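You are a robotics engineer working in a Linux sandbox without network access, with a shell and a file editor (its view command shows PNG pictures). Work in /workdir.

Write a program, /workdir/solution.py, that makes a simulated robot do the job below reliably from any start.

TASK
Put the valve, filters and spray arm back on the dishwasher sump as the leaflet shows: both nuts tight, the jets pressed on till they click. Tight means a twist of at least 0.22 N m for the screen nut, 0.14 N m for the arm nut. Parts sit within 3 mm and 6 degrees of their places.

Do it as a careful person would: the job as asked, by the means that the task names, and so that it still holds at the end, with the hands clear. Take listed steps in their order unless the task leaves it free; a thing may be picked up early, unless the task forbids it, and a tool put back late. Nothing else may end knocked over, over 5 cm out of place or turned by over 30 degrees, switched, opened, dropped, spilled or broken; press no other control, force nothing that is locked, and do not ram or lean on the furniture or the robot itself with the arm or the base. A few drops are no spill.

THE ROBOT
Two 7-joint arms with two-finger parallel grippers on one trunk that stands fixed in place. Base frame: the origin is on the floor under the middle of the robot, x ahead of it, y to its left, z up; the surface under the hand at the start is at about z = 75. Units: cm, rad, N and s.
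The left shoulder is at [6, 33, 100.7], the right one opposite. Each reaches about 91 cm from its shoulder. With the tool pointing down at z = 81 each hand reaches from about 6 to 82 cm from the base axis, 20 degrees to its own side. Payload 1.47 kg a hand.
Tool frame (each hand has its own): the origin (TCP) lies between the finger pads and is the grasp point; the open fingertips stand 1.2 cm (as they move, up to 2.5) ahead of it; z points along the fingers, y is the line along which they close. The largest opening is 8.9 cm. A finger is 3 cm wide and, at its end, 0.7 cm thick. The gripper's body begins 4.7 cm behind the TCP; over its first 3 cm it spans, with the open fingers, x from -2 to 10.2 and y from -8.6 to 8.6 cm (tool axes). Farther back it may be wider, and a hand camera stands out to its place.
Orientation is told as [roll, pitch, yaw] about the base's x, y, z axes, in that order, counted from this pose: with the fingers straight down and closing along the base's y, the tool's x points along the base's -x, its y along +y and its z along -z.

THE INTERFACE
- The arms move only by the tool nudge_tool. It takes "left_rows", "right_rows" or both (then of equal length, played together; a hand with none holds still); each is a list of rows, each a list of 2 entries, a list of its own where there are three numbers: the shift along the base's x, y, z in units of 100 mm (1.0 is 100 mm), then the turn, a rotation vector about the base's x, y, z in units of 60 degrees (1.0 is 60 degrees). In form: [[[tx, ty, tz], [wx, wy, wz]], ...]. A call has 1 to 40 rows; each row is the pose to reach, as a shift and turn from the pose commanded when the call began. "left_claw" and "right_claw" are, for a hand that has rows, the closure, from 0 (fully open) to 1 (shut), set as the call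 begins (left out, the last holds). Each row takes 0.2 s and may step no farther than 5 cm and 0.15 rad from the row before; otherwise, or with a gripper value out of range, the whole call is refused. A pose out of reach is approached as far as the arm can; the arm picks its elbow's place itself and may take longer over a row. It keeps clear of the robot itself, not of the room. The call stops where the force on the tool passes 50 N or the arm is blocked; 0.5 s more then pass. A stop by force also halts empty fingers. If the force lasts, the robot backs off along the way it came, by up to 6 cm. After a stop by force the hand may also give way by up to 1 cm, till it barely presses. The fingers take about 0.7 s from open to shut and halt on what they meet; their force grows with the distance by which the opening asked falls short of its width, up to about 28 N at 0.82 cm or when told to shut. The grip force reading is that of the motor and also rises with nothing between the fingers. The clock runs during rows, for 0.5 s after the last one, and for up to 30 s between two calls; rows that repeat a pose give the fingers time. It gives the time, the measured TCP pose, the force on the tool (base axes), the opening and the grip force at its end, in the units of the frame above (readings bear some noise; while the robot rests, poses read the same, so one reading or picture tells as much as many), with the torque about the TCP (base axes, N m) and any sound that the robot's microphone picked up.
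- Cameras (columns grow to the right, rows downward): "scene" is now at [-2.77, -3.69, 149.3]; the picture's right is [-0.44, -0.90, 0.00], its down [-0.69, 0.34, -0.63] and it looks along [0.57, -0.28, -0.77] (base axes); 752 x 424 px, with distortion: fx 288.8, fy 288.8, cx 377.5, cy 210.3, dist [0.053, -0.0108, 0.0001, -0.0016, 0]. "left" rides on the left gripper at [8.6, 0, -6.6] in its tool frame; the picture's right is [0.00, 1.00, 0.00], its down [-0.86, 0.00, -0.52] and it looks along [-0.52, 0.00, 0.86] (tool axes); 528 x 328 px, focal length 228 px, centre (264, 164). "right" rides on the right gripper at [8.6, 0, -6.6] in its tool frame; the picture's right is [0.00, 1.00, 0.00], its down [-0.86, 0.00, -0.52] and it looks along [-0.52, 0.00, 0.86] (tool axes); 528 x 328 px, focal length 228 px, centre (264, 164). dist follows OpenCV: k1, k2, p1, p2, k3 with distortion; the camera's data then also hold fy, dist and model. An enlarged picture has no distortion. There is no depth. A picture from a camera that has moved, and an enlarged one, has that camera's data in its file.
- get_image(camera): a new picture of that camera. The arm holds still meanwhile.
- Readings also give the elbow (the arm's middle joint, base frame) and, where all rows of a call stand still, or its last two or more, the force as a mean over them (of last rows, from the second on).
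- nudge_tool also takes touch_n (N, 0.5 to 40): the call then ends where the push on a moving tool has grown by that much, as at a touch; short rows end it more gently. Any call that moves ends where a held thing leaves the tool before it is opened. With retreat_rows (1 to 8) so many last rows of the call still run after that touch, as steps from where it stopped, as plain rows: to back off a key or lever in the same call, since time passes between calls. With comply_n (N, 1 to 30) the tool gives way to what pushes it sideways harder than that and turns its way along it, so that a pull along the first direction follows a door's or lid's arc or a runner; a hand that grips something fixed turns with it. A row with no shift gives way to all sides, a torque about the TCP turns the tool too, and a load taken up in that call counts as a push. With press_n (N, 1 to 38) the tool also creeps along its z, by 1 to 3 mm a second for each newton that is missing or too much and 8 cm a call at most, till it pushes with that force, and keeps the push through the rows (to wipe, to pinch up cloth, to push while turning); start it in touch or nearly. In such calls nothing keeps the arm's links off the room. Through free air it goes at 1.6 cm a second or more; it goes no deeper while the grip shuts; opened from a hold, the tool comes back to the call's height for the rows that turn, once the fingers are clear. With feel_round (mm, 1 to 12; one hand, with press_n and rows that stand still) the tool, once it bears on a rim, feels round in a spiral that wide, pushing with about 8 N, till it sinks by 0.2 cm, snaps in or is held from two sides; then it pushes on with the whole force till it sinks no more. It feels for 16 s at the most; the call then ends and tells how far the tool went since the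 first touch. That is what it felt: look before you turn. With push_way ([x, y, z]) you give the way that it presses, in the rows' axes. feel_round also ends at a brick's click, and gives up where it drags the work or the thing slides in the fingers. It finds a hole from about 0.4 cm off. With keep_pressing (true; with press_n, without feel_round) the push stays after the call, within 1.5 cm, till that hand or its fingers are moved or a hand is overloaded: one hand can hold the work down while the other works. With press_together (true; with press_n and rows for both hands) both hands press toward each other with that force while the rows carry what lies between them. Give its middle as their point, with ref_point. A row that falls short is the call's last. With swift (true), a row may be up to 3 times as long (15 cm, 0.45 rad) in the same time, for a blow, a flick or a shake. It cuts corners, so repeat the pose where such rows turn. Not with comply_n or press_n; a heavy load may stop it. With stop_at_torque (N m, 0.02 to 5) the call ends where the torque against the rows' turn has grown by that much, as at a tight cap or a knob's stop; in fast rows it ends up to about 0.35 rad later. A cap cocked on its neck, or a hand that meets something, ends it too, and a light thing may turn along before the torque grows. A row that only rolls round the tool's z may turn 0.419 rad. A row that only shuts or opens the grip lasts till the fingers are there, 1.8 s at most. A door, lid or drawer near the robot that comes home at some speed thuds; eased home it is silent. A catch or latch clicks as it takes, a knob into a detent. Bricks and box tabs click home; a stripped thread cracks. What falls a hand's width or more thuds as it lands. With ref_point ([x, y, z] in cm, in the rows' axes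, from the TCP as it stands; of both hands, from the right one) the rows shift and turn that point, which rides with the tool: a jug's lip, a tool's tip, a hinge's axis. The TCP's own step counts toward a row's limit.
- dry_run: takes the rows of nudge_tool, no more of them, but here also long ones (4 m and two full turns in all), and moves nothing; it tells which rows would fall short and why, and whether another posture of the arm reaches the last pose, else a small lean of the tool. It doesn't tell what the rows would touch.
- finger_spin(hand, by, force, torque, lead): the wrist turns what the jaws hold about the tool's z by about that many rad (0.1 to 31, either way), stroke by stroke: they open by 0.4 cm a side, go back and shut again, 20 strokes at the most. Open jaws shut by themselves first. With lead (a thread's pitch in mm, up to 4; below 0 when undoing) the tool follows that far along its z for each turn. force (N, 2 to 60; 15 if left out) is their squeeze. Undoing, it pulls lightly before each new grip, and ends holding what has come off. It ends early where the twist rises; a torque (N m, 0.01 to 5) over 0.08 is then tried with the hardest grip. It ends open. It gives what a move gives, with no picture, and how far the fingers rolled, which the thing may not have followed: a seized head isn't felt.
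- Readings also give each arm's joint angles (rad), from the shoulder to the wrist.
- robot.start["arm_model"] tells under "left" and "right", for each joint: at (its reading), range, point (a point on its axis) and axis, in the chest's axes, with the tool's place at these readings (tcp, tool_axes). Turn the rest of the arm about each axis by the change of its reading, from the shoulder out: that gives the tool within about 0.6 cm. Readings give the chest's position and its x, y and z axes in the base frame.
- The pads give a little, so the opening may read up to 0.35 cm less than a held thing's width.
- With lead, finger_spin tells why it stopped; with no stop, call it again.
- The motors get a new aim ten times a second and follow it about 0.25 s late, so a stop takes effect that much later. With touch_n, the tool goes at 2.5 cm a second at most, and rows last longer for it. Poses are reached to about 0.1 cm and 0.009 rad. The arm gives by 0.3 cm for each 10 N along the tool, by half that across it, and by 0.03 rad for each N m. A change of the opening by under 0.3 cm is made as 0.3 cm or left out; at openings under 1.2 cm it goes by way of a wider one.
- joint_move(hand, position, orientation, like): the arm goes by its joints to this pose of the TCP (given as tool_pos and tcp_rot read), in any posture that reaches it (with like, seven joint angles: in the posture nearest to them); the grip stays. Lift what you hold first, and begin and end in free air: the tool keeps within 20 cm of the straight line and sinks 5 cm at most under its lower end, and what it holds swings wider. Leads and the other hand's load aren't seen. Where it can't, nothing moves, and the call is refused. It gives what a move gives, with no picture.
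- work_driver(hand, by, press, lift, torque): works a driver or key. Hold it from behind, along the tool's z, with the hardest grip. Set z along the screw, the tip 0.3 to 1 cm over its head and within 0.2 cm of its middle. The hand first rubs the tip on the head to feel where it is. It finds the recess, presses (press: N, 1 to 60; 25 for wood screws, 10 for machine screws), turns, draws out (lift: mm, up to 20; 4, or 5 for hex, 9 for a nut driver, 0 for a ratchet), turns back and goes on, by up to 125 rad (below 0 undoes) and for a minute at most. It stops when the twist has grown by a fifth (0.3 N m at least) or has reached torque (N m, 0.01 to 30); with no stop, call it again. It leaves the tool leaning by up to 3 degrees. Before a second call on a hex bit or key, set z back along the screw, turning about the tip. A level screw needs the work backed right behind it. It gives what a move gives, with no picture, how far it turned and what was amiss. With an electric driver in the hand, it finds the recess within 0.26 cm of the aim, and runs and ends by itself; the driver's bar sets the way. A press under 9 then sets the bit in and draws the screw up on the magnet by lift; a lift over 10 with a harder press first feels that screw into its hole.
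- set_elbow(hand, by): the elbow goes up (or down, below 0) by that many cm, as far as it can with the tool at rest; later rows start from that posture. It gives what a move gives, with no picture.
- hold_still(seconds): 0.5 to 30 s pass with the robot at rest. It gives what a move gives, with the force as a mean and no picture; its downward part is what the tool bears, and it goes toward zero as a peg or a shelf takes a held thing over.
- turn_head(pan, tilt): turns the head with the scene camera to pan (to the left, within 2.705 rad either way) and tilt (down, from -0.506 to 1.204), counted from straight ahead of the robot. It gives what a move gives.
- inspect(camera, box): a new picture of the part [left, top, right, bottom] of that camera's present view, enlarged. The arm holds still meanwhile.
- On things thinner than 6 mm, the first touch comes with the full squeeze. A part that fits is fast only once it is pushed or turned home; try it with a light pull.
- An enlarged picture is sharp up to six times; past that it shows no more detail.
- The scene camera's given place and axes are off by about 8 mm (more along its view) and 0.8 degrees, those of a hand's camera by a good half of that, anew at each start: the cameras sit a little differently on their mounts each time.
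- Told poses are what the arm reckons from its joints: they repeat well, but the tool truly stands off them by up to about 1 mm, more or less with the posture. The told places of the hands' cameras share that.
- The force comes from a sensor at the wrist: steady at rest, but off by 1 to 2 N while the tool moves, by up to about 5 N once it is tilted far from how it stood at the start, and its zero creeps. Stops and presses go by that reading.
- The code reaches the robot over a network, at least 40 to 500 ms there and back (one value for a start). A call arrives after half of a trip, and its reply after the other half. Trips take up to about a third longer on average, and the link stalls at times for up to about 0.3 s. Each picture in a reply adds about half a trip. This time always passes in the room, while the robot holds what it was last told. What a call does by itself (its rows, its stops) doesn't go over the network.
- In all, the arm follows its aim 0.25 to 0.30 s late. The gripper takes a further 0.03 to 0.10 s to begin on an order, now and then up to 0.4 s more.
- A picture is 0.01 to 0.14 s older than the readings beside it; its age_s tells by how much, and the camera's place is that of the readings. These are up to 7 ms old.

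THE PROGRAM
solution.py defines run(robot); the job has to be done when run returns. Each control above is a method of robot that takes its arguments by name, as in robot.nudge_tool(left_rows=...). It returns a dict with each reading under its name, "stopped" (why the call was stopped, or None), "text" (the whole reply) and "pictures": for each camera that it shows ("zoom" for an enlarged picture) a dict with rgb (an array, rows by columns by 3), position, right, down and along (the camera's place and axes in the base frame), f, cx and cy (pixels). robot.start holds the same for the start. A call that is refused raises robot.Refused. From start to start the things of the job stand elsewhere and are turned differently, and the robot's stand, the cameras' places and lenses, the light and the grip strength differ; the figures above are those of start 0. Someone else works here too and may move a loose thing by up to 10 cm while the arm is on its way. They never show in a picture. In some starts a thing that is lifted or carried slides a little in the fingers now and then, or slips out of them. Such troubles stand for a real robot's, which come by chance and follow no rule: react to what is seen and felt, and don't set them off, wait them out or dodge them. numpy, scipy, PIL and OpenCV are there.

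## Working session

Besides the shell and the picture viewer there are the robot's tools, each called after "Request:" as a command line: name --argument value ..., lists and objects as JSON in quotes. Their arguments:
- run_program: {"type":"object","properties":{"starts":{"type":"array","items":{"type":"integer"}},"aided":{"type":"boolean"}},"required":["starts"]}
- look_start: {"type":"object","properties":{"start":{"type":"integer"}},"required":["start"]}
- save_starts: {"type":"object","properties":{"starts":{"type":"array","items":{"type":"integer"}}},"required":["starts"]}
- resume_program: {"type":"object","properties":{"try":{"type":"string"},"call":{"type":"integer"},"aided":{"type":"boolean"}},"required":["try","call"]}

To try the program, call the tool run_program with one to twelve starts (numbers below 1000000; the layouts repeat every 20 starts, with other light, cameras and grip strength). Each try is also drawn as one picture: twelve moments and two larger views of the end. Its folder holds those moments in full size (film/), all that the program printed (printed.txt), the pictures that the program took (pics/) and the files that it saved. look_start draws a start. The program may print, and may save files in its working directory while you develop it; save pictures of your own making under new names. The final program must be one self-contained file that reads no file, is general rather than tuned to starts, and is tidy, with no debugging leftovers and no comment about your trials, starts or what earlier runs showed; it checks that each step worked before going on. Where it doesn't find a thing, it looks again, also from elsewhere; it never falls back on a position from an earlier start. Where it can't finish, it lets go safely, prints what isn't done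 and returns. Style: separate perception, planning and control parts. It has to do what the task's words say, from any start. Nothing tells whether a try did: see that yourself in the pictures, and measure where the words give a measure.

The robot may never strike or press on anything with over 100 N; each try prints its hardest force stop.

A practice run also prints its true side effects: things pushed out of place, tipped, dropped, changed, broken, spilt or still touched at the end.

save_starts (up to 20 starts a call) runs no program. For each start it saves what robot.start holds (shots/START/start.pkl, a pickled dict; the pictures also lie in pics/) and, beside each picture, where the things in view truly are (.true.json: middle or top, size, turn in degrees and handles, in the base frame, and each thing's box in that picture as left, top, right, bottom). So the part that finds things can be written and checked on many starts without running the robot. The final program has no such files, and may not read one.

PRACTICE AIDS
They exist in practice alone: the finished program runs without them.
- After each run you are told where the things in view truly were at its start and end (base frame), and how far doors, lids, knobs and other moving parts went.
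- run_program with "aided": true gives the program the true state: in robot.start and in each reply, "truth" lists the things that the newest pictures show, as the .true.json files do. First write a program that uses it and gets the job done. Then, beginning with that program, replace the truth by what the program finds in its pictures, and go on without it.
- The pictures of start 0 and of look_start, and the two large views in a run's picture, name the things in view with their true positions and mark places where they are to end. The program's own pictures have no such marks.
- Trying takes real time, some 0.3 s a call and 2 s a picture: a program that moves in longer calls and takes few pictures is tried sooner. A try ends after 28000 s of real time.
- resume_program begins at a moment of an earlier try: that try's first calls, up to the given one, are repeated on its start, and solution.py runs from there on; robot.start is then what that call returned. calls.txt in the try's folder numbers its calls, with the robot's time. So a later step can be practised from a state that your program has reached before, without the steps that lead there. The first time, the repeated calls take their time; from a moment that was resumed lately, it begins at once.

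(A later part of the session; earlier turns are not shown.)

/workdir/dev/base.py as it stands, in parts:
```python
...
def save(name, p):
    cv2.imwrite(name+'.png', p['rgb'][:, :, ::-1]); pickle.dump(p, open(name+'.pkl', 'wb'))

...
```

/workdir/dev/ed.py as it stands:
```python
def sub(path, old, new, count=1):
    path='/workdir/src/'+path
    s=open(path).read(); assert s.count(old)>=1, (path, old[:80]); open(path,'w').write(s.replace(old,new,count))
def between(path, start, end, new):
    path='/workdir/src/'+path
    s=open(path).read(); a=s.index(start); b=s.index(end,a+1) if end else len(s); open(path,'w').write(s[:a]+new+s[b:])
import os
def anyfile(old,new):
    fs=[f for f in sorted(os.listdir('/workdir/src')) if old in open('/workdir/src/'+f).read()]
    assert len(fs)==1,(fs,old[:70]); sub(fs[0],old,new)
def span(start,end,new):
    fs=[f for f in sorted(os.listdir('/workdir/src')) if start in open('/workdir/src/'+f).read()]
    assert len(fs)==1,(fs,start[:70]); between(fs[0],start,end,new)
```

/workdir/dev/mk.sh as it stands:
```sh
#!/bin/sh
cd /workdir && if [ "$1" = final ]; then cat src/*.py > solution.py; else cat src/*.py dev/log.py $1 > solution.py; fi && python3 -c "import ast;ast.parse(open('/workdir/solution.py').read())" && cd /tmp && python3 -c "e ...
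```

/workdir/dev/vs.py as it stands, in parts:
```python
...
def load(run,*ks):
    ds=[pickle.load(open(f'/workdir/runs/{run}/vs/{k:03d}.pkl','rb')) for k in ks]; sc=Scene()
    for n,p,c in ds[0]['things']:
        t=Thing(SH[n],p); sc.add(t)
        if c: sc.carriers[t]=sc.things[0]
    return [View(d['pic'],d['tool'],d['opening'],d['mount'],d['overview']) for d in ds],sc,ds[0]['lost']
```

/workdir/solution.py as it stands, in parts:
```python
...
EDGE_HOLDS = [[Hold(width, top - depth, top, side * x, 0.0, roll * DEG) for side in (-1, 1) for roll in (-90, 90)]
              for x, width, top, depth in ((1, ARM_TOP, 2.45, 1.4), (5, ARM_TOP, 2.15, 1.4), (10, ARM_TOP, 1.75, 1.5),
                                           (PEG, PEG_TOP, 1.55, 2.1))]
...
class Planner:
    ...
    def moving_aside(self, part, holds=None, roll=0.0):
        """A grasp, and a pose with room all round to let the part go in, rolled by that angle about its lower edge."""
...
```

```bash
cd /workdir; cat > /tmp/e.py <<'E'
exec(open('/workdir/dev/ed.py').read())
anyfile('''"""Batches of poses in which a flat part rests on the others: it tips away from what it touches till it is lowest."""''',
'''"""Batches of poses in which a flat part rests on the others, tipped off what it touches till it is lowest."""''')
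anyfile('''    for play in (lengthwise, 0.4, 0.4, 0, 0.03, 0.03), (0.4, 0.5, 0.5, 0.15, 0.04, 0.04), (0.2, 0.2, 0.2, 0.1, 0.02, 0.02):
''','''    plays = (lengthwise, 0.4, 0.4, 0, 0.03, 0.03), (0.4, 0.5, 0.5, 0.15, 0.04, 0.04), (0.2, 0.2, 0.2, 0.1, 0.02, 0.02)
    for play in plays:
''')
anyfile('''        return next(filter(None, (self.moving_aside(part, holds, roll) for holds in EDGE_HOLDS for roll in rolls)), None)
''','''        plans = (self.moving_aside(part, holds, roll) for holds in EDGE_HOLDS for roll in rolls)
        return next(filter(None, plans), None)
''')
anyfile('''"""Lower the tool to that height, against that way and ending at a touch; gives how far above it it stays."""''',
'''"""Lower the tool to that height along that line, ending at a touch; gives how far above it the tool stays."""''')
E
python3 /tmp/e.py; dev/mk.sh final; awk 'length>120{print FILENAME": "FNR": "length}' solution.py
python3 - <<'E'
import ast,re,collections
s=open('/workdir/solution.py').read()
names=collections.Counter(re.findall(r'[A-Za-z_]\w*',s))
t=ast.parse(s)
for n in ast.walk(t):
    if isinstance(n,(ast.FunctionDef,ast.ClassDef)) and names[n.name]<2: print('unused',n.name)
    if isinstance(n,ast.Name) and isinstance(n.ctx,ast.Store) and names[n.id]<2: print('unused',n.id)
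    if isinstance(n,ast.alias) and names[n.asname or n.name]<2: print('unused',n.name)
E
grep -n -E "open\(|pickle|_log|print\(" solution.py; rm -rf src_057; cp -r src src_057; cp solution.py dev/final_057.py; md5sum solution.py
```

```text
ok
unused run
1929:                print(f"{name}: {setback}")
1940:    print("Not done: " + ", ".join(task[0] for task in tasks) if tasks else "Done.")
09939d632818585e3fd3553339b80815  solution.py
```

Request:
run_program --starts '[601,622,643,664,685,706,728,754,770,797]'

```text
start 601: the program ran to its end; ended at 1472 s after 629 calls; force stops 0; side effects: none; picture: runs/057_start601/film.png
truly, at the start (base frame, cm): check valve middle [40.1, -16.3, 76.3], turned 35.0 degrees; filter screen middle [93.0, -28.8, 75.9], turned 8.0 degrees; fine filter middle [50.0, -33.6, 77.8], turned -179.0 degrees; coarse filter middle [38.2, -26.9, 78.0], turned -86.0 degrees; thrust ring middle [45.2, -26.5, 75.4], turned 143.0 degrees; spray arm middle [67.7, -12.7, 76.1], turned -179.0 degrees; thrust ring middle [39.6, -42.2, 75.4], turned -122.0 degrees; screen nut middle [45.5, -54.4, 75.9], turned 135.0 degrees; arm nut middle [34.2, -10.7, 76.0], turned -85.0 degrees; spray jet middle [51.5, -22.0, 75.7], turned 126.0 degrees; spray jet middle [47.7, -8.1, 75.7], turned 162.0 degrees; dishwasher leaflet middle [75.1, -50.2, 88.3], turned -174.0 degrees
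truly, at the end (base frame, cm): check valve middle [75.0, -21.8, 79.9], turned 33.0 degrees; filter screen middle [67.0, -25.0, 82.1], turned -180.0 degrees; fine filter middle [60.8, -25.0, 79.4], turned -179.0 degrees; coarse filter middle [60.8, -25.0, 80.2], turned 0.0 degrees; thrust ring middle [69.5, -25.0, 86.1], turned 9.0 degrees; spray arm middle [69.5, -25.0, 85.2], turned 0.0 degrees; thrust ring middle [69.6, -25.0, 83.7], turned -129.0 degrees; screen nut middle [69.5, -25.0, 82.4], turned -173.0 degrees; arm nut middle [69.5, -25.0, 87.7], turned -86.0 degrees; spray jet middle [56.6, -25.1, 86.4], turned -48.0 degrees; spray jet middle [82.3, -24.9, 86.5], turned 71.0 degrees; dishwasher sump middle [67.0, -27.1, 81.4], turned -180.0 degrees; dishwasher leaflet middle [75.1, -50.2, 88.3], turned -174.0 degrees
screen: the screen slipped out of the fingers
spray arm: the hand has no room to grip the spray arm
first jet: the jet slipped out of the fingers
Done.

start 622: the program ran to its end; ended at 946 s after 393 calls; force stops 0; side effects: none; picture: runs/057_start622/film.png
truly, at the start (base frame, cm): check valve middle [41.0, -11.5, 76.3], turned -171.0 degrees; filter screen middle [90.7, -34.4, 75.9], turned -75.0 degrees; fine filter middle [32.4, -16.2, 77.8], turned 88.0 degrees; coarse filter middle [33.7, -37.7, 78.0], turned 103.0 degrees; thrust ring middle [34.7, -24.5, 75.4], turned 163.0 degrees; spray arm middle [67.0, -17.0, 76.1], turned 180.0 degrees; thrust ring middle [43.1, -19.7, 75.4], turned 138.0 degrees; screen nut middle [50.2, -36.1, 75.9], turned 12.0 degrees; arm nut middle [41.3, -26.5, 76.0], turned 101.0 degrees; spray jet middle [49.7, -23.4, 75.7], turned -82.0 degrees; spray jet middle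 [49.3, -15.5, 75.7], turned 120.0 degrees; dishwasher sump middle [67.0, -32.2, 81.4], turned -180.0 degrees
truly, at the end (base frame, cm): check valve middle [75.0, -26.8, 79.9], turned -167.0 degrees; filter screen middle [67.1, -29.9, 82.1], turned -180.0 degrees; fine filter middle [60.9, -30.0, 79.4], turned 89.0 degrees; coarse filter middle [60.9, -30.0, 80.2], turned -179.0 degrees; thrust ring middle [69.5, -29.9, 83.7], turned 165.0 degrees; spray arm middle [69.4, -30.0, 85.2], turned 1.0 degrees; thrust ring middle [69.5, -30.0, 86.1], turned -43.0 degrees; screen nut middle [69.5, -30.0, 82.4], turned 7.0 degrees; arm nut middle [69.5, -30.0, 87.7], turned 114.0 degrees; spray jet middle [82.3, -29.9, 86.5], turned -169.0 degrees; spray jet middle [56.6, -30.2, 86.5], turned -150.0 degrees; dishwasher sump middle [67.0, -32.1, 81.4], turned -180.0 degrees; dishwasher leaflet middle [79.6, -60.7, 88.3], turned 173.0 degrees
Done.

start 643: the program ran to its end; ended at 1042 s after 465 calls; force stops 0; side effects: none; picture: runs/057_start643/film.png
truly, at the start (base frame, cm): check valve middle [42.4, -13.9, 76.3], turned 37.0 degrees; filter screen middle [87.6, -28.5, 75.9], turned -5.0 degrees; fine filter middle [43.2, -46.1, 77.8], turned -159.0 degrees; coarse filter middle [28.2, -35.8, 78.0], turned 25.0 degrees; thrust ring middle [28.2, -28.1, 75.4], turned -36.0 degrees; spray arm middle [62.0, -17.0, 76.1], turned 180.0 degrees; thrust ring middle [29.4, -17.3, 75.4], turned -74.0 degrees; screen nut middle [42.6, -31.2, 75.9], turned -33.0 degrees; arm nut middle [36.5, -21.3, 76.0], turned -49.0 degrees; spray jet middle [39.4, -38.4, 75.7], turned 112.0 degrees; spray jet middle [34.4, -31.8, 75.7], turned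 62.0 degrees; dishwasher sump middle [62.0, -32.2, 81.4], turned -180.0 degrees
truly, at the end (base frame, cm): check valve middle [69.9, -26.8, 79.9], turned 31.0 degrees; filter screen middle [62.0, -29.9, 82.1], turned 180.0 degrees; fine filter middle [55.8, -30.0, 79.4], turned -160.0 degrees; coarse filter middle [55.9, -30.0, 80.2], turned 0.0 degrees; spray arm middle [64.4, -30.0, 85.2], turned 0.0 degrees; thrust ring middle [64.5, -30.0, 86.1], turned 104.0 degrees; screen nut middle [64.5, -30.0, 82.4], turned -37.0 degrees; arm nut middle [64.5, -30.0, 87.7], turned -41.0 degrees; spray jet middle [77.2, -29.9, 86.5], turned 21.0 degrees; spray jet middle [51.6, -30.1, 86.5], turned 152.0 degrees; dishwasher sump middle [62.0, -32.2, 81.4], turned 180.0 degrees; dishwasher leaflet middle [71.4, -61.1, 88.3], turned -175.0 degrees
spray arm: the hand has no room to grip the spray arm
Done.

start 664: the program ran to its end; ended at 1013 s after 427 calls; force stops 0; side effects: none; picture: runs/057_start664/film.png
truly, at the start (base frame, cm): check valve middle [31.0, -39.9, 76.3], turned 35.0 degrees; filter screen middle [93.3, -32.1, 75.9], turned 32.0 degrees; fine filter middle [48.5, -36.9, 77.8], turned -167.0 degrees; coarse filter middle [39.1, -30.9, 78.0], turned 106.0 degrees; thrust ring middle [50.7, -23.6, 75.4], turned 99.0 degrees; spray arm middle [62.8, -10.7, 76.1], turned -175.0 degrees; thrust ring middle [31.7, -9.2, 75.4], turned 165.0 degrees; screen nut middle [37.8, -40.2, 75.9], turned -95.0 degrees; arm nut middle [38.2, -19.8, 76.0], turned -57.0 degrees; spray jet middle [40.6, -50.8, 75.7], turned -73.0 degrees; spray jet middle [31.6, -23.3, 75.7], turned -124.0 degrees; dishwasher leaflet middle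 [76.8, -56.8, 88.3], turned -177.0 degrees; dishwasher sump middle [67.0, -27.2, 81.4], turned -180.0 degrees
truly, at the end (base frame, cm): check valve middle [75.0, -21.8, 79.9], turned 33.0 degrees; filter screen middle [67.1, -24.9, 82.1], turned 180.0 degrees; fine filter middle [60.9, -25.0, 79.4], turned -166.0 degrees; coarse filter middle [61.0, -25.0, 80.2], turned 180.0 degrees; thrust ring middle [69.6, -25.0, 83.7], turned -50.0 degrees; spray arm middle [69.5, -25.0, 85.2], turned 1.0 degrees; thrust ring middle [69.5, -25.0, 86.1], turned -16.0 degrees; screen nut middle [69.5, -25.0, 82.4], turned -113.0 degrees; arm nut middle [69.5, -25.0, 87.7], turned -55.0 degrees; spray jet middle [82.3, -24.8, 86.5], turned -163.0 degrees; spray jet middle [56.7, -25.1, 86.5], turned -34.0 degrees; dishwasher sump middle [67.0, -27.1, 81.4], turned -180.0 degrees; dishwasher leaflet middle [76.8, -56.8, 88.3], turned -177.0 degrees
Done.

start 685: the program ran to its end; ended at 904 s after 398 calls; force stops 0; side effects: none; picture: runs/057_start685/film.png
truly, at the start (base frame, cm): check valve middle [37.5, -18.4, 76.3], turned -58.0 degrees; filter screen middle [84.4, -32.8, 75.9], turned -84.0 degrees; fine filter middle [44.4, -27.7, 77.8], turned 112.0 degrees; coarse filter middle [33.9, -24.4, 78.0], turned 159.0 degrees; thrust ring middle [36.4, -36.2, 75.4], turned -120.0 degrees; spray arm middle [66.6, -15.4, 76.1], turned -177.0 degrees; thrust ring middle [23.2, -10.5, 75.4], turned -38.0 degrees; screen nut middle [38.8, -54.2, 75.9], turned 24.0 degrees; arm nut middle [50.2, -46.8, 76.0], turned -95.0 degrees; spray jet middle [39.9, -13.1, 75.7], turned -92.0 degrees; spray jet middle [45.8, -19.1, 75.7], turned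 -43.0 degrees; dishwasher sump middle [62.0, -32.2, 81.4], turned -180.0 degrees; dishwasher leaflet middle [68.0, -61.9, 88.3], turned 178.0 degrees
truly, at the end (base frame, cm): check valve middle [70.0, -26.8, 79.9], turned -79.0 degrees; filter screen middle [62.1, -29.9, 82.1], turned -180.0 degrees; fine filter middle [55.9, -29.9, 79.4], turned 111.0 degrees; coarse filter middle [55.9, -29.9, 80.2], turned 180.0 degrees; thrust ring middle [64.6, -30.0, 83.7], turned -120.0 degrees; spray arm middle [64.5, -30.0, 85.2], turned 0.0 degrees; thrust ring middle [64.5, -30.0, 86.1], turned 143.0 degrees; screen nut middle [64.5, -30.0, 82.4], turned -7.0 degrees; arm nut middle [64.5, -30.0, 87.7], turned -118.0 degrees; spray jet middle [77.3, -29.9, 86.5], turned 178.0 degrees; spray jet middle [51.7, -30.1, 86.4], turned 47.0 degrees; dishwasher sump middle [62.0, -32.1, 81.4], turned -180.0 degrees; dishwasher leaflet middle [68.0, -61.9, 88.3], turned 178.0 degrees
Done.

start 706: the program ran to its end; ended at 984 s after 450 calls; force stops 0; side effects: none; picture: runs/057_start706/film.png
truly, at the start (base frame, cm): check valve middle [34.9, -13.6, 76.3], turned 28.0 degrees; filter screen middle [92.9, -32.8, 75.9], turned -79.0 degrees; fine filter middle [49.1, -34.2, 77.8], turned -172.0 degrees; coarse filter middle [34.0, -41.8, 78.0], turned 157.0 degrees; thrust ring middle [50.1, -27.4, 75.4], turned -1.0 degrees; spray arm middle [65.2, -11.9, 76.1], turned 180.0 degrees; thrust ring middle [32.9, -26.0, 75.4], turned -49.0 degrees; screen nut middle [43.4, -25.4, 75.9], turned 26.0 degrees; arm nut middle [45.1, -17.6, 76.0], turned 115.0 degrees; spray jet middle [83.1, -7.4, 75.7], turned -163.0 degrees; spray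 jet middle [45.7, -48.7, 75.7], turned 111.0 degrees; dishwasher sump middle [67.0, -27.2, 81.4], turned -180.0 degrees; dishwasher leaflet middle [70.1, -58.5, 88.3], turned -177.0 degrees
truly, at the end (base frame, cm): check valve middle [75.0, -21.7, 79.9], turned 24.0 degrees; filter screen middle [67.1, -25.0, 82.1], turned -180.0 degrees; fine filter middle [60.8, -25.0, 79.4], turned -171.0 degrees; coarse filter middle [60.8, -25.0, 80.2], turned -179.0 degrees; thrust ring middle [69.6, -24.9, 83.7], turned 17.0 degrees; spray arm middle [69.5, -24.9, 85.2], turned 0.0 degrees; thrust ring middle [69.5, -24.9, 86.1], turned 130.0 degrees; screen nut middle [69.5, -24.9, 82.4], turned 24.0 degrees; arm nut middle [69.5, -24.9, 87.7], turned 110.0 degrees; spray jet middle [56.6, -25.0, 86.4], turned -133.0 degrees; spray jet middle [82.3, -24.8, 86.5], turned -85.0 degrees; dishwasher sump middle [67.0, -27.1, 81.4], turned -180.0 degrees; dishwasher leaflet middle [70.1, -58.5, 88.3], turned -177.0 degrees
Done.

start 728: the program ran to its end; ended at 1039 s after 465 calls; force stops 1, the hardest at 50 N; side effects: none; picture: runs/057_start728/film.png
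truly, at the start (base frame, cm): check valve middle [39.8, -26.0, 76.3], turned -10.0 degrees; filter screen middle [88.5, -33.3, 75.9], turned 35.0 degrees; fine filter middle [35.2, -51.2, 77.8], turned 75.0 degrees; coarse filter middle [43.6, -35.7, 78.0], turned 110.0 degrees; thrust ring middle [25.7, -16.6, 75.4], turned 99.0 degrees; spray arm middle [60.7, -16.6, 76.1], turned 176.0 degrees; thrust ring middle [37.6, -18.5, 75.4], turned -108.0 degrees; screen nut middle [30.7, -23.4, 75.9], turned 180.0 degrees; arm nut middle [28.8, -32.1, 76.0], turned -167.0 degrees; spray jet middle [36.2, -34.2, 75.7], turned -97.0 degrees; spray jet middle [36.8, -42.3, 75.7], turned 49.0 degrees; dishwasher leaflet middle [63.1, -61.0, 88.3], turned 166.0 degrees; dishwasher sump middle [62.0, -32.2, 81.4], turned -180.0 degrees
truly, at the end (base frame, cm): check valve middle [69.9, -26.7, 79.9], turned -12.0 degrees; filter screen middle [62.0, -29.9, 82.1], turned -180.0 degrees; fine filter middle [55.8, -29.9, 79.4], turned 45.0 degrees; coarse filter middle [55.9, -30.0, 80.2], turned -180.0 degrees; thrust ring middle [64.5, -30.0, 86.1], turned -80.0 degrees; spray arm middle [64.5, -30.0, 85.2], turned 1.0 degrees; thrust ring middle [64.6, -30.0, 83.7], turned -106.0 degrees; screen nut middle [64.5, -30.0, 82.4], turned 172.0 degrees; arm nut middle [64.5, -30.0, 87.7], turned -162.0 degrees; spray jet middle [77.3, -29.8, 86.5], turned 173.0 degrees; spray jet middle [51.6, -30.2, 86.4], turned 139.0 degrees; dishwasher sump middle [62.0, -32.1, 81.4], turned -180.0 degrees; dishwasher leaflet middle [63.1, -61.0, 88.3], turned 166.0 degrees
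screen: the screen isn't where it was
Done.

start 754: the program ran to its end; ended at 1047 s after 428 calls; force stops 0; side effects: none; picture: runs/057_start754/film.png
truly, at the start (base frame, cm): check valve middle [41.5, -26.4, 76.3], turned -139.0 degrees; filter screen middle [93.4, -30.8, 75.9], turned -86.0 degrees; fine filter middle [35.3, -56.2, 77.8], turned 20.0 degrees; coarse filter middle [38.8, -45.4, 78.0], turned -24.0 degrees; thrust ring middle [32.3, -31.7, 75.4], turned -119.0 degrees; spray arm middle [68.4, -22.0, 76.1], turned 177.0 degrees; thrust ring middle [40.9, -19.5, 75.4], turned 149.0 degrees; screen nut middle [44.1, -38.0, 75.9], turned 176.0 degrees; arm nut middle [48.8, -24.0, 76.0], turned 78.0 degrees; spray jet middle [38.0, -38.4, 75.7], turned 96.0 degrees; spray jet middle [38.3, -30.9, 75.7], turned 64.0 degrees; dishwasher leaflet middle [65.1, -59.6, 88.3], turned 179.0 degrees
truly, at the end (base frame, cm): check valve middle [75.0, -31.8, 79.9], turned -141.0 degrees; filter screen middle [67.1, -35.0, 82.1], turned 180.0 degrees; fine filter middle [60.9, -35.0, 79.4], turned -13.0 degrees; coarse filter middle [60.9, -35.0, 80.2], turned 0.0 degrees; thrust ring middle [69.6, -35.0, 83.7], turned -119.0 degrees; spray arm middle [69.5, -35.0, 85.2], turned 0.0 degrees; thrust ring middle [69.5, -35.0, 86.1], turned -32.0 degrees; screen nut middle [69.5, -35.0, 82.4], turned -173.0 degrees; arm nut middle [69.5, -35.0, 87.7], turned 79.0 degrees; spray jet middle [82.3, -35.1, 86.5], turned 5.0 degrees; spray jet middle [56.7, -35.0, 86.5], turned 155.0 degrees; dishwasher sump middle [67.0, -37.2, 81.4], turned 180.0 degrees; dishwasher leaflet middle [65.1, -59.6, 88.3], turned 179.0 degrees
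screen nut: something is in the way of the fingers
Done.

start 770: the program ran to its end; ended at 1032 s after 404 calls; force stops 0; side effects: none; picture: runs/057_start770/film.png
truly, at the start (base frame, cm): check valve middle [46.6, -42.7, 76.3], turned 119.0 degrees; filter screen middle [88.8, -38.3, 75.9], turned 73.0 degrees; fine filter middle [35.6, -59.9, 77.8], turned 156.0 degrees; coarse filter middle [43.9, -33.1, 78.0], turned 25.0 degrees; thrust ring middle [32.0, -22.6, 75.4], turned 134.0 degrees; spray arm middle [60.2, -21.4, 76.1], turned -178.0 degrees; thrust ring middle [39.6, -26.3, 75.4], turned 170.0 degrees; screen nut middle [33.8, -34.7, 75.9], turned 101.0 degrees; arm nut middle [32.0, -49.1, 76.0], turned 102.0 degrees; spray jet middle [33.6, -40.3, 75.7], turned 87.0 degrees; spray jet middle [40.3, -42.3, 75.7], turned 128.0 degrees; dishwasher leaflet middle [62.6, -66.6, 88.3], turned -176.0 degrees; dishwasher sump middle [62.0, -37.2, 81.4], turned -180.0 degrees
truly, at the end (base frame, cm): check valve middle [70.0, -31.8, 79.9], turned 120.0 degrees; filter screen middle [62.0, -35.0, 82.1], turned 180.0 degrees; fine filter middle [55.8, -35.0, 79.4], turned 158.0 degrees; coarse filter middle [55.9, -35.0, 80.2], turned 0.0 degrees; thrust ring middle [64.5, -35.0, 86.1], turned -45.0 degrees; spray arm middle [64.4, -35.0, 85.2], turned 1.0 degrees; thrust ring middle [64.6, -35.0, 83.7], turned -177.0 degrees; screen nut middle [64.5, -35.0, 82.4], turned 96.0 degrees; arm nut middle [64.5, -35.0, 87.7], turned 106.0 degrees; spray jet middle [51.6, -35.2, 86.5], turned 178.0 degrees; spray jet middle [77.2, -34.9, 86.5], turned 54.0 degrees; dishwasher sump middle [62.0, -37.2, 81.4], turned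 180.0 degrees; dishwasher leaflet middle [62.6, -66.6, 88.3], turned -176.0 degrees
Done.

start 797: the program ran to its end; ended at 1152 s after 519 calls; force stops 0; side effects: none; picture: runs/057_start797/film.png
truly, at the start (base frame, cm): check valve middle [34.1, -12.2, 76.3], turned -56.0 degrees; filter screen middle [91.7, -23.1, 75.9], turned 77.0 degrees; fine filter middle [59.6, -41.3, 77.8], turned -93.0 degrees; coarse filter middle [36.7, -19.7, 78.0], turned 32.0 degrees; thrust ring middle [46.4, -35.4, 75.4], turned -158.0 degrees; spray arm middle [65.6, -11.2, 76.1], turned 173.0 degrees; thrust ring middle [44.8, -15.1, 75.4], turned -74.0 degrees; screen nut middle [44.1, -49.9, 75.9], turned 131.0 degrees; arm nut middle [36.6, -40.7, 76.0], turned -121.0 degrees; spray jet middle [30.9, -7.4, 75.7], turned -62.0 degrees; spray jet middle [40.2, -10.1, 75.7], turned -75.0 degrees; dishwasher leaflet middle [70.9, -56.6, 88.3], turned -180.0 degrees
truly, at the end (base frame, cm): check valve middle [75.0, -21.8, 79.9], turned -57.0 degrees; filter screen middle [67.1, -25.0, 82.1], turned -180.0 degrees; fine filter middle [60.9, -24.9, 79.4], turned -94.0 degrees; coarse filter middle [60.9, -25.0, 80.2], turned 2.0 degrees; thrust ring middle [69.6, -25.0, 83.7], turned -164.0 degrees; spray arm middle [69.5, -25.0, 85.2], turned 0.0 degrees; thrust ring middle [69.5, -25.0, 86.1], turned 106.0 degrees; screen nut middle [69.5, -25.0, 82.4], turned 113.0 degrees; arm nut middle [69.5, -25.0, 87.7], turned -117.0 degrees; spray jet middle [56.6, -25.0, 86.4], turned 27.0 degrees; spray jet middle [82.3, -25.0, 86.5], turned -165.0 degrees; dishwasher sump middle [67.0, -27.1, 81.4], turned -180.0 degrees; dishwasher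 leaflet middle [70.9, -56.6, 88.3], turned -180.0 degrees
coarse filter: the coarse filter slipped out of the fingers
coarse filter: the coarse filter sits too high
coarse filter: the coarse filter isn't to be made out between the fingers
Done.
```

```bash
cd /workdir; ls runs/057_start728 | head; grep -n -i -E "force|stopp" runs/057_start728/calls.txt | grep -v -i "None" | head -8 | cut -c1-260; echo; sed -n 1,3p runs/057_start728/calls.txt | cut -c1-300; grep -l "no room" runs/05[123]_start*/printed.txt; for s in 601 643; do ls runs/057_start$s/pics | wc -l; done
```

```text
calls.txt
film
film.png
pics
printed.txt
solution.py

1 1.1 s hold_still
2 5.1 s nudge_tool
3 6.4 s nudge_tool
288
192
```

View /workdir/runs/057_start728/film.png

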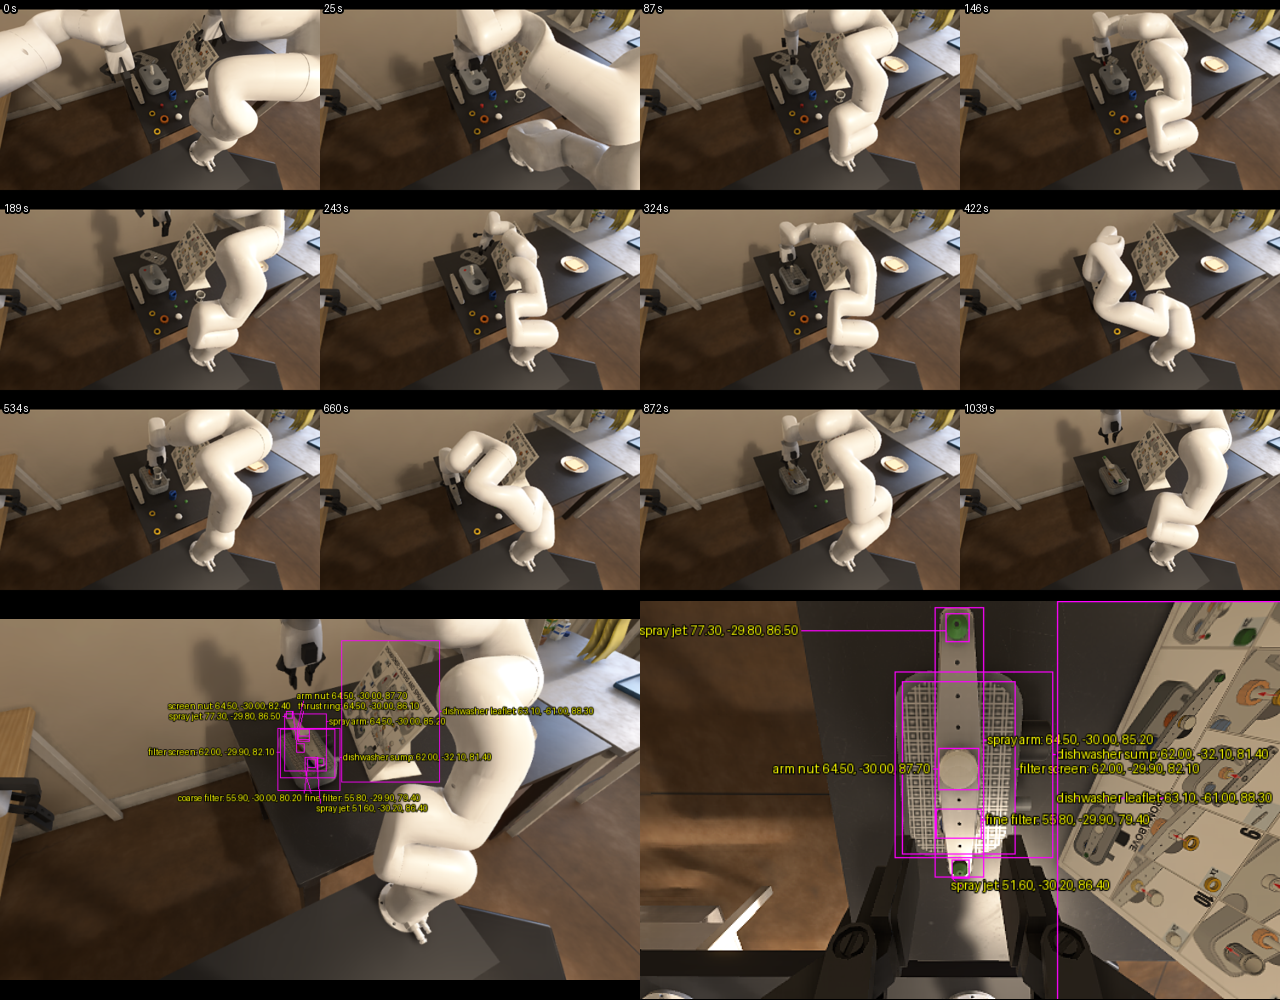

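View /workdir/runs/057_start601/film.png

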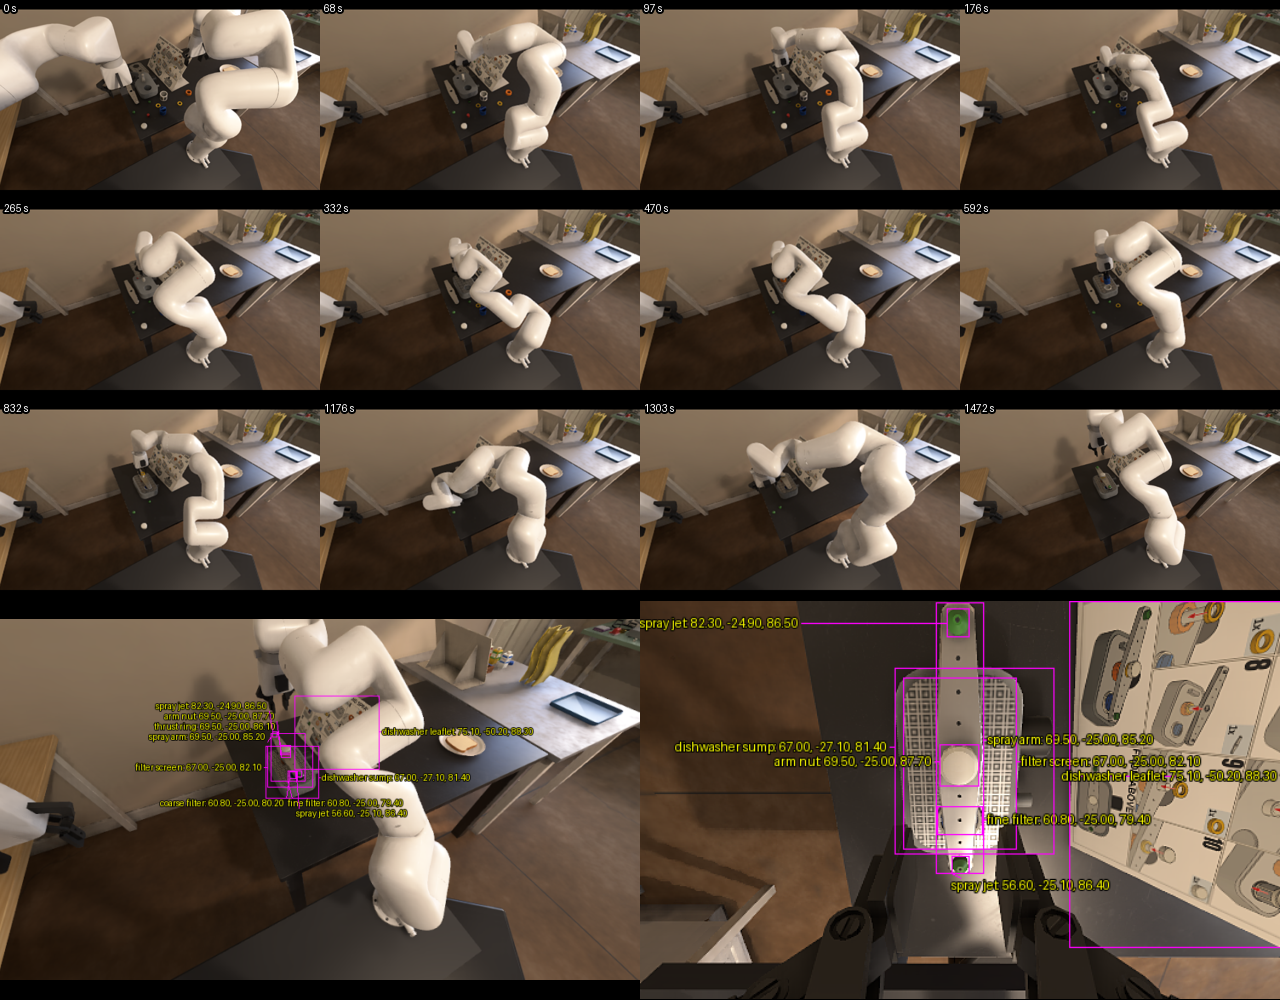

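```bash
cd /workdir; cat runs/057_start728/printed.txt; awk '$2>125 && $2<260' runs/057_start728/calls.txt | tr '\n' ';' | cut -c1-2500; echo; ls runs/057_start728/pics | head -70 | tr '\n' ' '; ls runs/057_start728/film; cat runs/057_start728/pics/$(ls runs/057_start728/pics | grep json | sed -n 20p)
```

```text
screen: the screen isn't where it was
Done.
35 129.8 s nudge_tool;36 130.9 s hold_still;37 131.1 s inspect;38 132.6 s nudge_tool;39 133.7 s nudge_tool;40 136.9 s nudge_tool;41 138.1 s hold_still;42 138.2 s inspect;43 140.3 s nudge_tool;44 141.5 s hold_still;45 141.6 s inspect;46 146.1 s nudge_tool;47 147.2 s hold_still;48 147.3 s inspect;49 149.9 s nudge_tool;50 151.0 s nudge_tool;51 153.8 s nudge_tool;52 155.5 s nudge_tool;53 157.5 s nudge_tool;54 158.7 s hold_still;55 158.8 s inspect;56 163.8 s nudge_tool;57 165.0 s hold_still;58 165.1 s inspect;59 166.8 s nudge_tool;60 167.9 s nudge_tool;61 171.3 s nudge_tool;62 172.5 s hold_still;63 172.6 s inspect;64 174.9 s nudge_tool;65 175.8 s set_elbow;66 178.3 s nudge_tool;67 179.5 s set_elbow;68 180.6 s nudge_tool;69 181.6 s set_elbow;70 188.8 s nudge_tool;71 190.0 s hold_still;72 190.1 s get_image;73 195.2 s nudge_tool;74 196.4 s hold_still;75 196.5 s get_image;76 199.8 s nudge_tool;77 201.0 s hold_still;78 201.1 s get_image;79 204.5 s nudge_tool;80 205.6 s hold_still;81 205.8 s get_image;82 209.1 s nudge_tool;83 210.2 s hold_still;84 210.4 s get_image;85 214.0 s nudge_tool;86 215.1 s hold_still;87 215.2 s inspect;88 221.7 s nudge_tool;89 222.8 s hold_still;90 223.0 s get_image;91 225.1 s nudge_tool;92 226.2 s hold_still;93 226.4 s get_image;94 231.1 s nudge_tool;95 232.3 s hold_still;96 232.4 s inspect;97 242.8 s nudge_tool;98 243.9 s hold_still;99 244.2 s inspect;100 245.8 s nudge_tool;101 246.9 s nudge_tool;102 250.3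 s nudge_tool;103 251.5 s hold_still;104 251.6 s inspect;105 253.6 s nudge_tool;106 254.7 s hold_still;107 254.9 s inspect;

000_left.json 000_left.png 000_right.json 000_right.png 000_scene.json 000_scene.png 009_right.json 009_right.png 013_right.json 013_right.png 017_right.json 017_right.png 020_right.json 020_right.png 024_right.json 024_right.png 028_zoom.json 028_zoom.png 032_zoom.json 032_zoom.png 036_zoom.json 036_zoom.png 040_zoom.json 040_zoom.png 044_zoom.json 044_zoom.png 048_zoom.json 048_zoom.png 054_zoom.json 054_zoom.png 057_zoom.json 057_zoom.png 061_zoom.json 061_zoom.png 069_zoom.json 069_zoom.png 073_zoom.json 073_zoom.png 079_zoom.json 079_zoom.png 089_right.json 089_right.png 092_right.json 092_right.png 096_right.json 096_right.png 099_right.json 099_right.png 102_right.json 102_right.png 106_zoom.json 106_zoom.png 110_right.json 110_right.png 113_right.json 113_right.png 116_zoom.json 116_zoom.png 120_zoom.json 120_zoom.png 125_zoom.json 125_zoom.png 128_zoom.json 128_zoom.png 132_zoom.json 132_zoom.png 140_zoom.json 140_zoom.png 143_zoom.json 143_zoom.png 00_0s.png
01_25s.png
02_87s.png
03_146s.png
04_189s.png
05_243s.png
06_324s.png
07_422s.png
08_534s.png
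09_660s.png
10_872s.png
11_1039s.png
{"position": [85.08, -43.45, 86.91], "right": [-0.8171, -0.5766, -0.0001], "down": [-0.5541, 0.7852, 0.2764], "along": [-0.1593, 0.2259, -0.9611], "f": 297.5, "cx": 344.8, "cy": 122.0, "age_s": 0.12}
```

```bash
cd /workdir; sed -n 1,175p src/40_control.py
```

```text
# ======================================================================================
# Control: the hand, its camera and its guarded moves
# ======================================================================================

COMPLIANCE = 0.045   # cm that the arm gives sideways for each N
FREE_AIR = TABLE + 24


def told_pose(reply, side):
    return tool_at(reply[side + "_tool_pos"], reply[side + "_tcp_rot"])


def between(start, goal, step):
    """Poses from the start to the goal, at most step cm and one row's turn apart."""
    shift, turn = goal[:3, 3] - start[:3, 3], turn_between(start, goal)
    count = max(1, int(np.ceil(max(length(shift) / step, length(turn) / 0.13))))
    return [shifted(turned(start, turn * k / count, start[:3, 3]), shift * k / count) for k in range(1, count + 1)]


def rows_from(start, poses):
    return [[((goal[:3, 3] - start[:3, 3]) / 10).tolist(), (turn_between(start, goal) / (60 * DEG)).tolist()]
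            for goal in poses]


def park_left_arm(robot):
    start = told_pose(robot.hold_still(seconds=0.5), "left")
    raised = shifted(start, max(0.0, 112 - start[2, 3]) * UP)
    way = between(start, raised, 4) + between(raised, tool_pose((35, 28, 112), 0), 4)
    robot.nudge_tool(left_rows=rows_from(start, way))


class Hand:
    """The right hand. pose is where it was measured to be, aim where it was last told to be."""

    def __init__(self, robot):
        self.robot = robot
        self.arm = ArmModel(robot.start)
        self._read(robot.start)
        self.shut, self.rest_force = False, self.force
        camera = robot.start["pictures"]["right"]
        axes = np.column_stack([camera[axis] for axis in ("right", "down", "along")])
        self.told_mount = self.mount = inverse(self.pose) @ pose(camera["position"], axes)

    def _read(self, reply, aim=None):
        self.reply = reply
        self.pose = told_pose(reply, "right")
        self.joints = np.array(reply["right_joint angles"])
        self.opening = reply["right_opening"]
        self.force = np.array(reply["right_ft_force"])
        arrived = aim is not None and not reply.get("stopped") and length(aim[:3, 3] - self.pose[:3, 3]) < 1.5
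        self.aim = aim if arrived else self.pose
        return arrived

    def follow(self, poses, opening=None, **options):
        """Play the poses as rows; true if the hand got to the last one."""
        if opening is not None:
            self.shut = opening == 0
            options["right_claw"] = float(np.clip(1 - opening / FULL_OPENING, 0, 1))
        for first in range(0, len(poses), 40):
            part = poses[first:first + 40]
            if not self._read(self.robot.nudge_tool(right_rows=rows_from(self.aim, part), **options), part[-1]):
                return False
        return True

    def through(self, corners, step=3.5, **options):
        legs = zip([self.aim] + corners, corners)
        return self.follow([row for start, goal in legs for row in between(start, goal, step)], **options)

    def shift(self, shift, step=2.0, **options):
        return self.through([shifted(self.aim, shift)], step, **options)

    def settle(self, goal):
        """Go to the goal nearby, in free air, and take out what the arm is then off by."""
        self.follow(between(self.aim, goal, 1.0) + [goal] * 2)
        self.aim = self.pose
        if length(goal[:3, 3] - self.pose[:3, 3]) > 0.04:
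            self.follow(between(self.aim, goal, 1.0) + [goal])
        self.rest_force = self.force

    def rise_to(self, height, step=3.0):
        """Go straight up to that height; true if the tool is then there or higher."""
        for _ in range(3):
            if self.pose[2, 3] > height - 0.5 or self.shift((height - self.aim[2, 3]) * UP, step):
                return True
            self.raise_elbow()
        return False

    def raise_elbow(self):
        self._read(self.robot.set_elbow(hand="right", by=30), self.aim)

    def sink(self, height, step=0.5, touch=5.0, way=UP):
        """Lower the tool to that height along that line, ending at a touch; gives how far above it the tool stays."""
        self.shift((height - self.pose[2, 3]) * way, step, touch_n=touch)
        return self.pose[2, 3] - height

    def set_opening(self, opening):
        self.follow([self.aim] * 4, opening)

    def yield_sideways(self):
        """With the fingers shut on something fixed, move along their closing line till it no longer pushes."""
        for _ in range(3):
            push = (self.force - self.rest_force) @ self.pose[:3, 1]
            if abs(push) < 0.5:
                break
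            self.follow([shifted(self.aim, COMPLIANCE * push * self.pose[:3, 1])] * 2)

    def swing(self, goal):
        """Go to the goal by the joints, ending with the elbow up. Such a move strays, so it starts in free air only."""
        posture = self.arm.posture(goal)
        if posture is None or not self.rise_to(FREE_AIR):
            return False
        try:
            reply = self.robot.joint_move(hand="right", position=goal[:3, 3].tolist(),
                                          orientation=tool_angles(goal).tolist(), like=posture.tolist())
        except self.robot.Refused:
            return False
        return self._read(reply, goal)

    def press(self, push, height=TABLE):
        """Work down in short steps with that force at most, giving way sideways.

        True once the tool is at the height or something snaps home; false if it bears on something and stays there.
        """
        for _ in range(20):
            force = self.force - self.rest_force
            snapped = any(sound in self.reply["text"] for sound in ("heard: snap", "heard: click"))
            if snapped or self.pose[2, 3] < height + 0.1:
                return True
            if force[2] > 0.85 * push and length(force[:2]) < 0.5:
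                break
            step = np.array([*(COMPLIANCE * force[:2]), max(-0.2, COMPLIANCE * (force[2] - push))])
            self.follow([shifted(self.aim, step / 2)] + [shifted(self.aim, step)] * 2)
        return False

    def insert(self, height, push):
        """Lower the tool to that height, easing the held part past whatever it catches on; true if it got there."""
        for _ in range(4):
            if self.sink(height, step=0.15, touch=push) < 0.15:
                return True
            if not self.press(push, max(height, self.pose[2, 3] - 0.6)):
                break
        return self.pose[2, 3] < height + 0.3

    def screw(self, angle, twist):
        """Turn the nut between the fingers by up to that angle; true if the twist was reached."""
        self._read(self.robot.finger_spin(hand="right", by=angle, force=15, torque=twist, lead=np.copysign(2.0, angle)))
        return "rose to the torque" in str(self.reply["stopped"])

    def unwind(self, goal, opening):
        """After screwing: open, roll to the goal the way round that frees the wrist, and bring the elbow up again."""
        self.set_opening(opening)
        roll = self.joints[6] + wrap(tool_angles(goal)[2] - tool_angles(self.aim)[2] - self.joints[6])
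        self.through([turned(goal, -share * roll * UP, goal[:3, 3]) for share in (2 / 3, 1 / 3, 0)])
        self.raise_elbow()

    def look(self, points=None, margin=0.5):
        """A picture from rest; given points, it is enlarged to show them with that many cm around them."""
        self._read(self.robot.hold_still(seconds=0.5), self.aim)
        if points is None:
            reply = self.robot.get_image(camera="right")
        else:
            local = apply(inverse(self.pose @ self.mount), np.atleast_2d(points))
            depth = np.maximum(local[:, 2:], 2)
            pixels = PICTURE_SIZE / 2 + FOCAL * local[:, :2] / depth
            low = np.clip((pixels - FOCAL * margin / depth).min(0), 0, PICTURE_SIZE)
            high = np.clip((pixels + FOCAL * margin / depth).max(0), 0, PICTURE_SIZE)
            size = PICTURE_SIZE * np.clip(((high - low) / PICTURE_SIZE).max(), 1 / 6, 1)
            corner = np.clip((low + high - size) / 2, 0, PICTURE_SIZE - size)
            reply = self.robot.inspect(camera="right", box=np.r_[corner, corner + size].tolist())
        picture = reply["pictures"]["right" if points is None else "zoom"]
        return View(picture, self.pose, self.opening, self.mount, overview=points is None)
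```

```bash
cd /workdir; cat > dev/z2.py <<'E'
import json,sys,glob,os
from PIL import Image,ImageDraw
run=sys.argv[1]; lo,hi=int(sys.argv[2]),int(sys.argv[3])
fs=[f for f in sorted(glob.glob(f'runs/{run}/pics/*.png')) if lo<=int(os.path.basename(f).split('_')[0])<=hi]
W,H=440,273; n=3; im=Image.new('RGB',(W*n,H*((len(fs)+n-1)//n)))
for i,f in enumerate(fs):
    j=json.load(open(f[:-3]+'json')); print(os.path.basename(f),j['position'],j['along'],j['right'])
    t=Image.open(f).convert('RGB').resize((W,H)); ImageDraw.Draw(t).text((4,4),os.path.basename(f),fill='yellow'); im.paste(t,(W*(i%n),H*(i//n)))
im.save('/tmp/m.png')
E
python3 dev/z2.py 057_start728 61 132
```

```text
061_zoom.png [78.55, -26.63, 96.03] [-0.5157, -0.0012, -0.8568] [0.0036, -1.0, -0.0008]
069_zoom.png [78.57, -26.8, 96.92] [-0.5225, 0.0062, -0.8526] [-0.005, -1.0, -0.0043]
073_zoom.png [85.16, -43.45, 93.49] [-0.1595, 0.2258, -0.9611] [-0.8171, -0.5764, 0.0002]
079_zoom.png [85.08, -43.45, 86.91] [-0.1593, 0.2259, -0.9611] [-0.8171, -0.5766, -0.0001]
089_right.png [56.07, -23.33, 122.59] [-0.006, -0.5217, -0.853] [1.0, -0.0003, -0.0068]
092_right.png [44.63, -43.86, 118.66] [-0.2796, -0.006, -0.9601] [0.0042, -1.0, 0.0051]
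096_right.png [44.58, -17.92, 118.66] [-0.2755, -0.0011, -0.9613] [0.002, -1.0, 0.0005]
099_right.png [63.86, -31.95, 119.14] [-0.1972, -0.0023, -0.9804] [-0.0022, -1.0, 0.0028]
102_right.png [81.26, -27.99, 116.37] [0.0679, 0.0041, -0.9977] [0.0003, -1.0, -0.0041]
106_zoom.png [71.8, -29.89, 104.05] [-0.3597, -0.0048, -0.9331] [0.0054, -1.0, 0.003]
110_right.png [81.71, -39.83, 109.33] [0.0666, 0.0001, -0.9978] [-0.0016, -1.0, -0.0002]
113_right.png [81.69, -29.72, 109.35] [0.0663, -0.0014, -0.9978] [0.005, -1.0, 0.0017]
116_zoom.png [81.94, -42.76, 100.67] [-0.0176, 0.0025, -0.9999] [-0.0026, -1.0, -0.0025]
120_zoom.png [86.5, -42.54, 93.3] [-0.2298, -0.1594, -0.9601] [0.5695, -0.822, 0.0002]
125_zoom.png [86.51, -42.56, 86.77] [-0.2309, -0.1574, -0.9601] [0.5622, -0.827, 0.0004]
128_zoom.png [86.51, -42.55, 86.75] [-0.2318, -0.158, -0.9598] [0.5622, -0.827, 0.0003]
132_zoom.png [64.68, -29.92, 104.06] [-0.2753, -0.0004, -0.9613] [0.005, -1.0, -0.0011]
```

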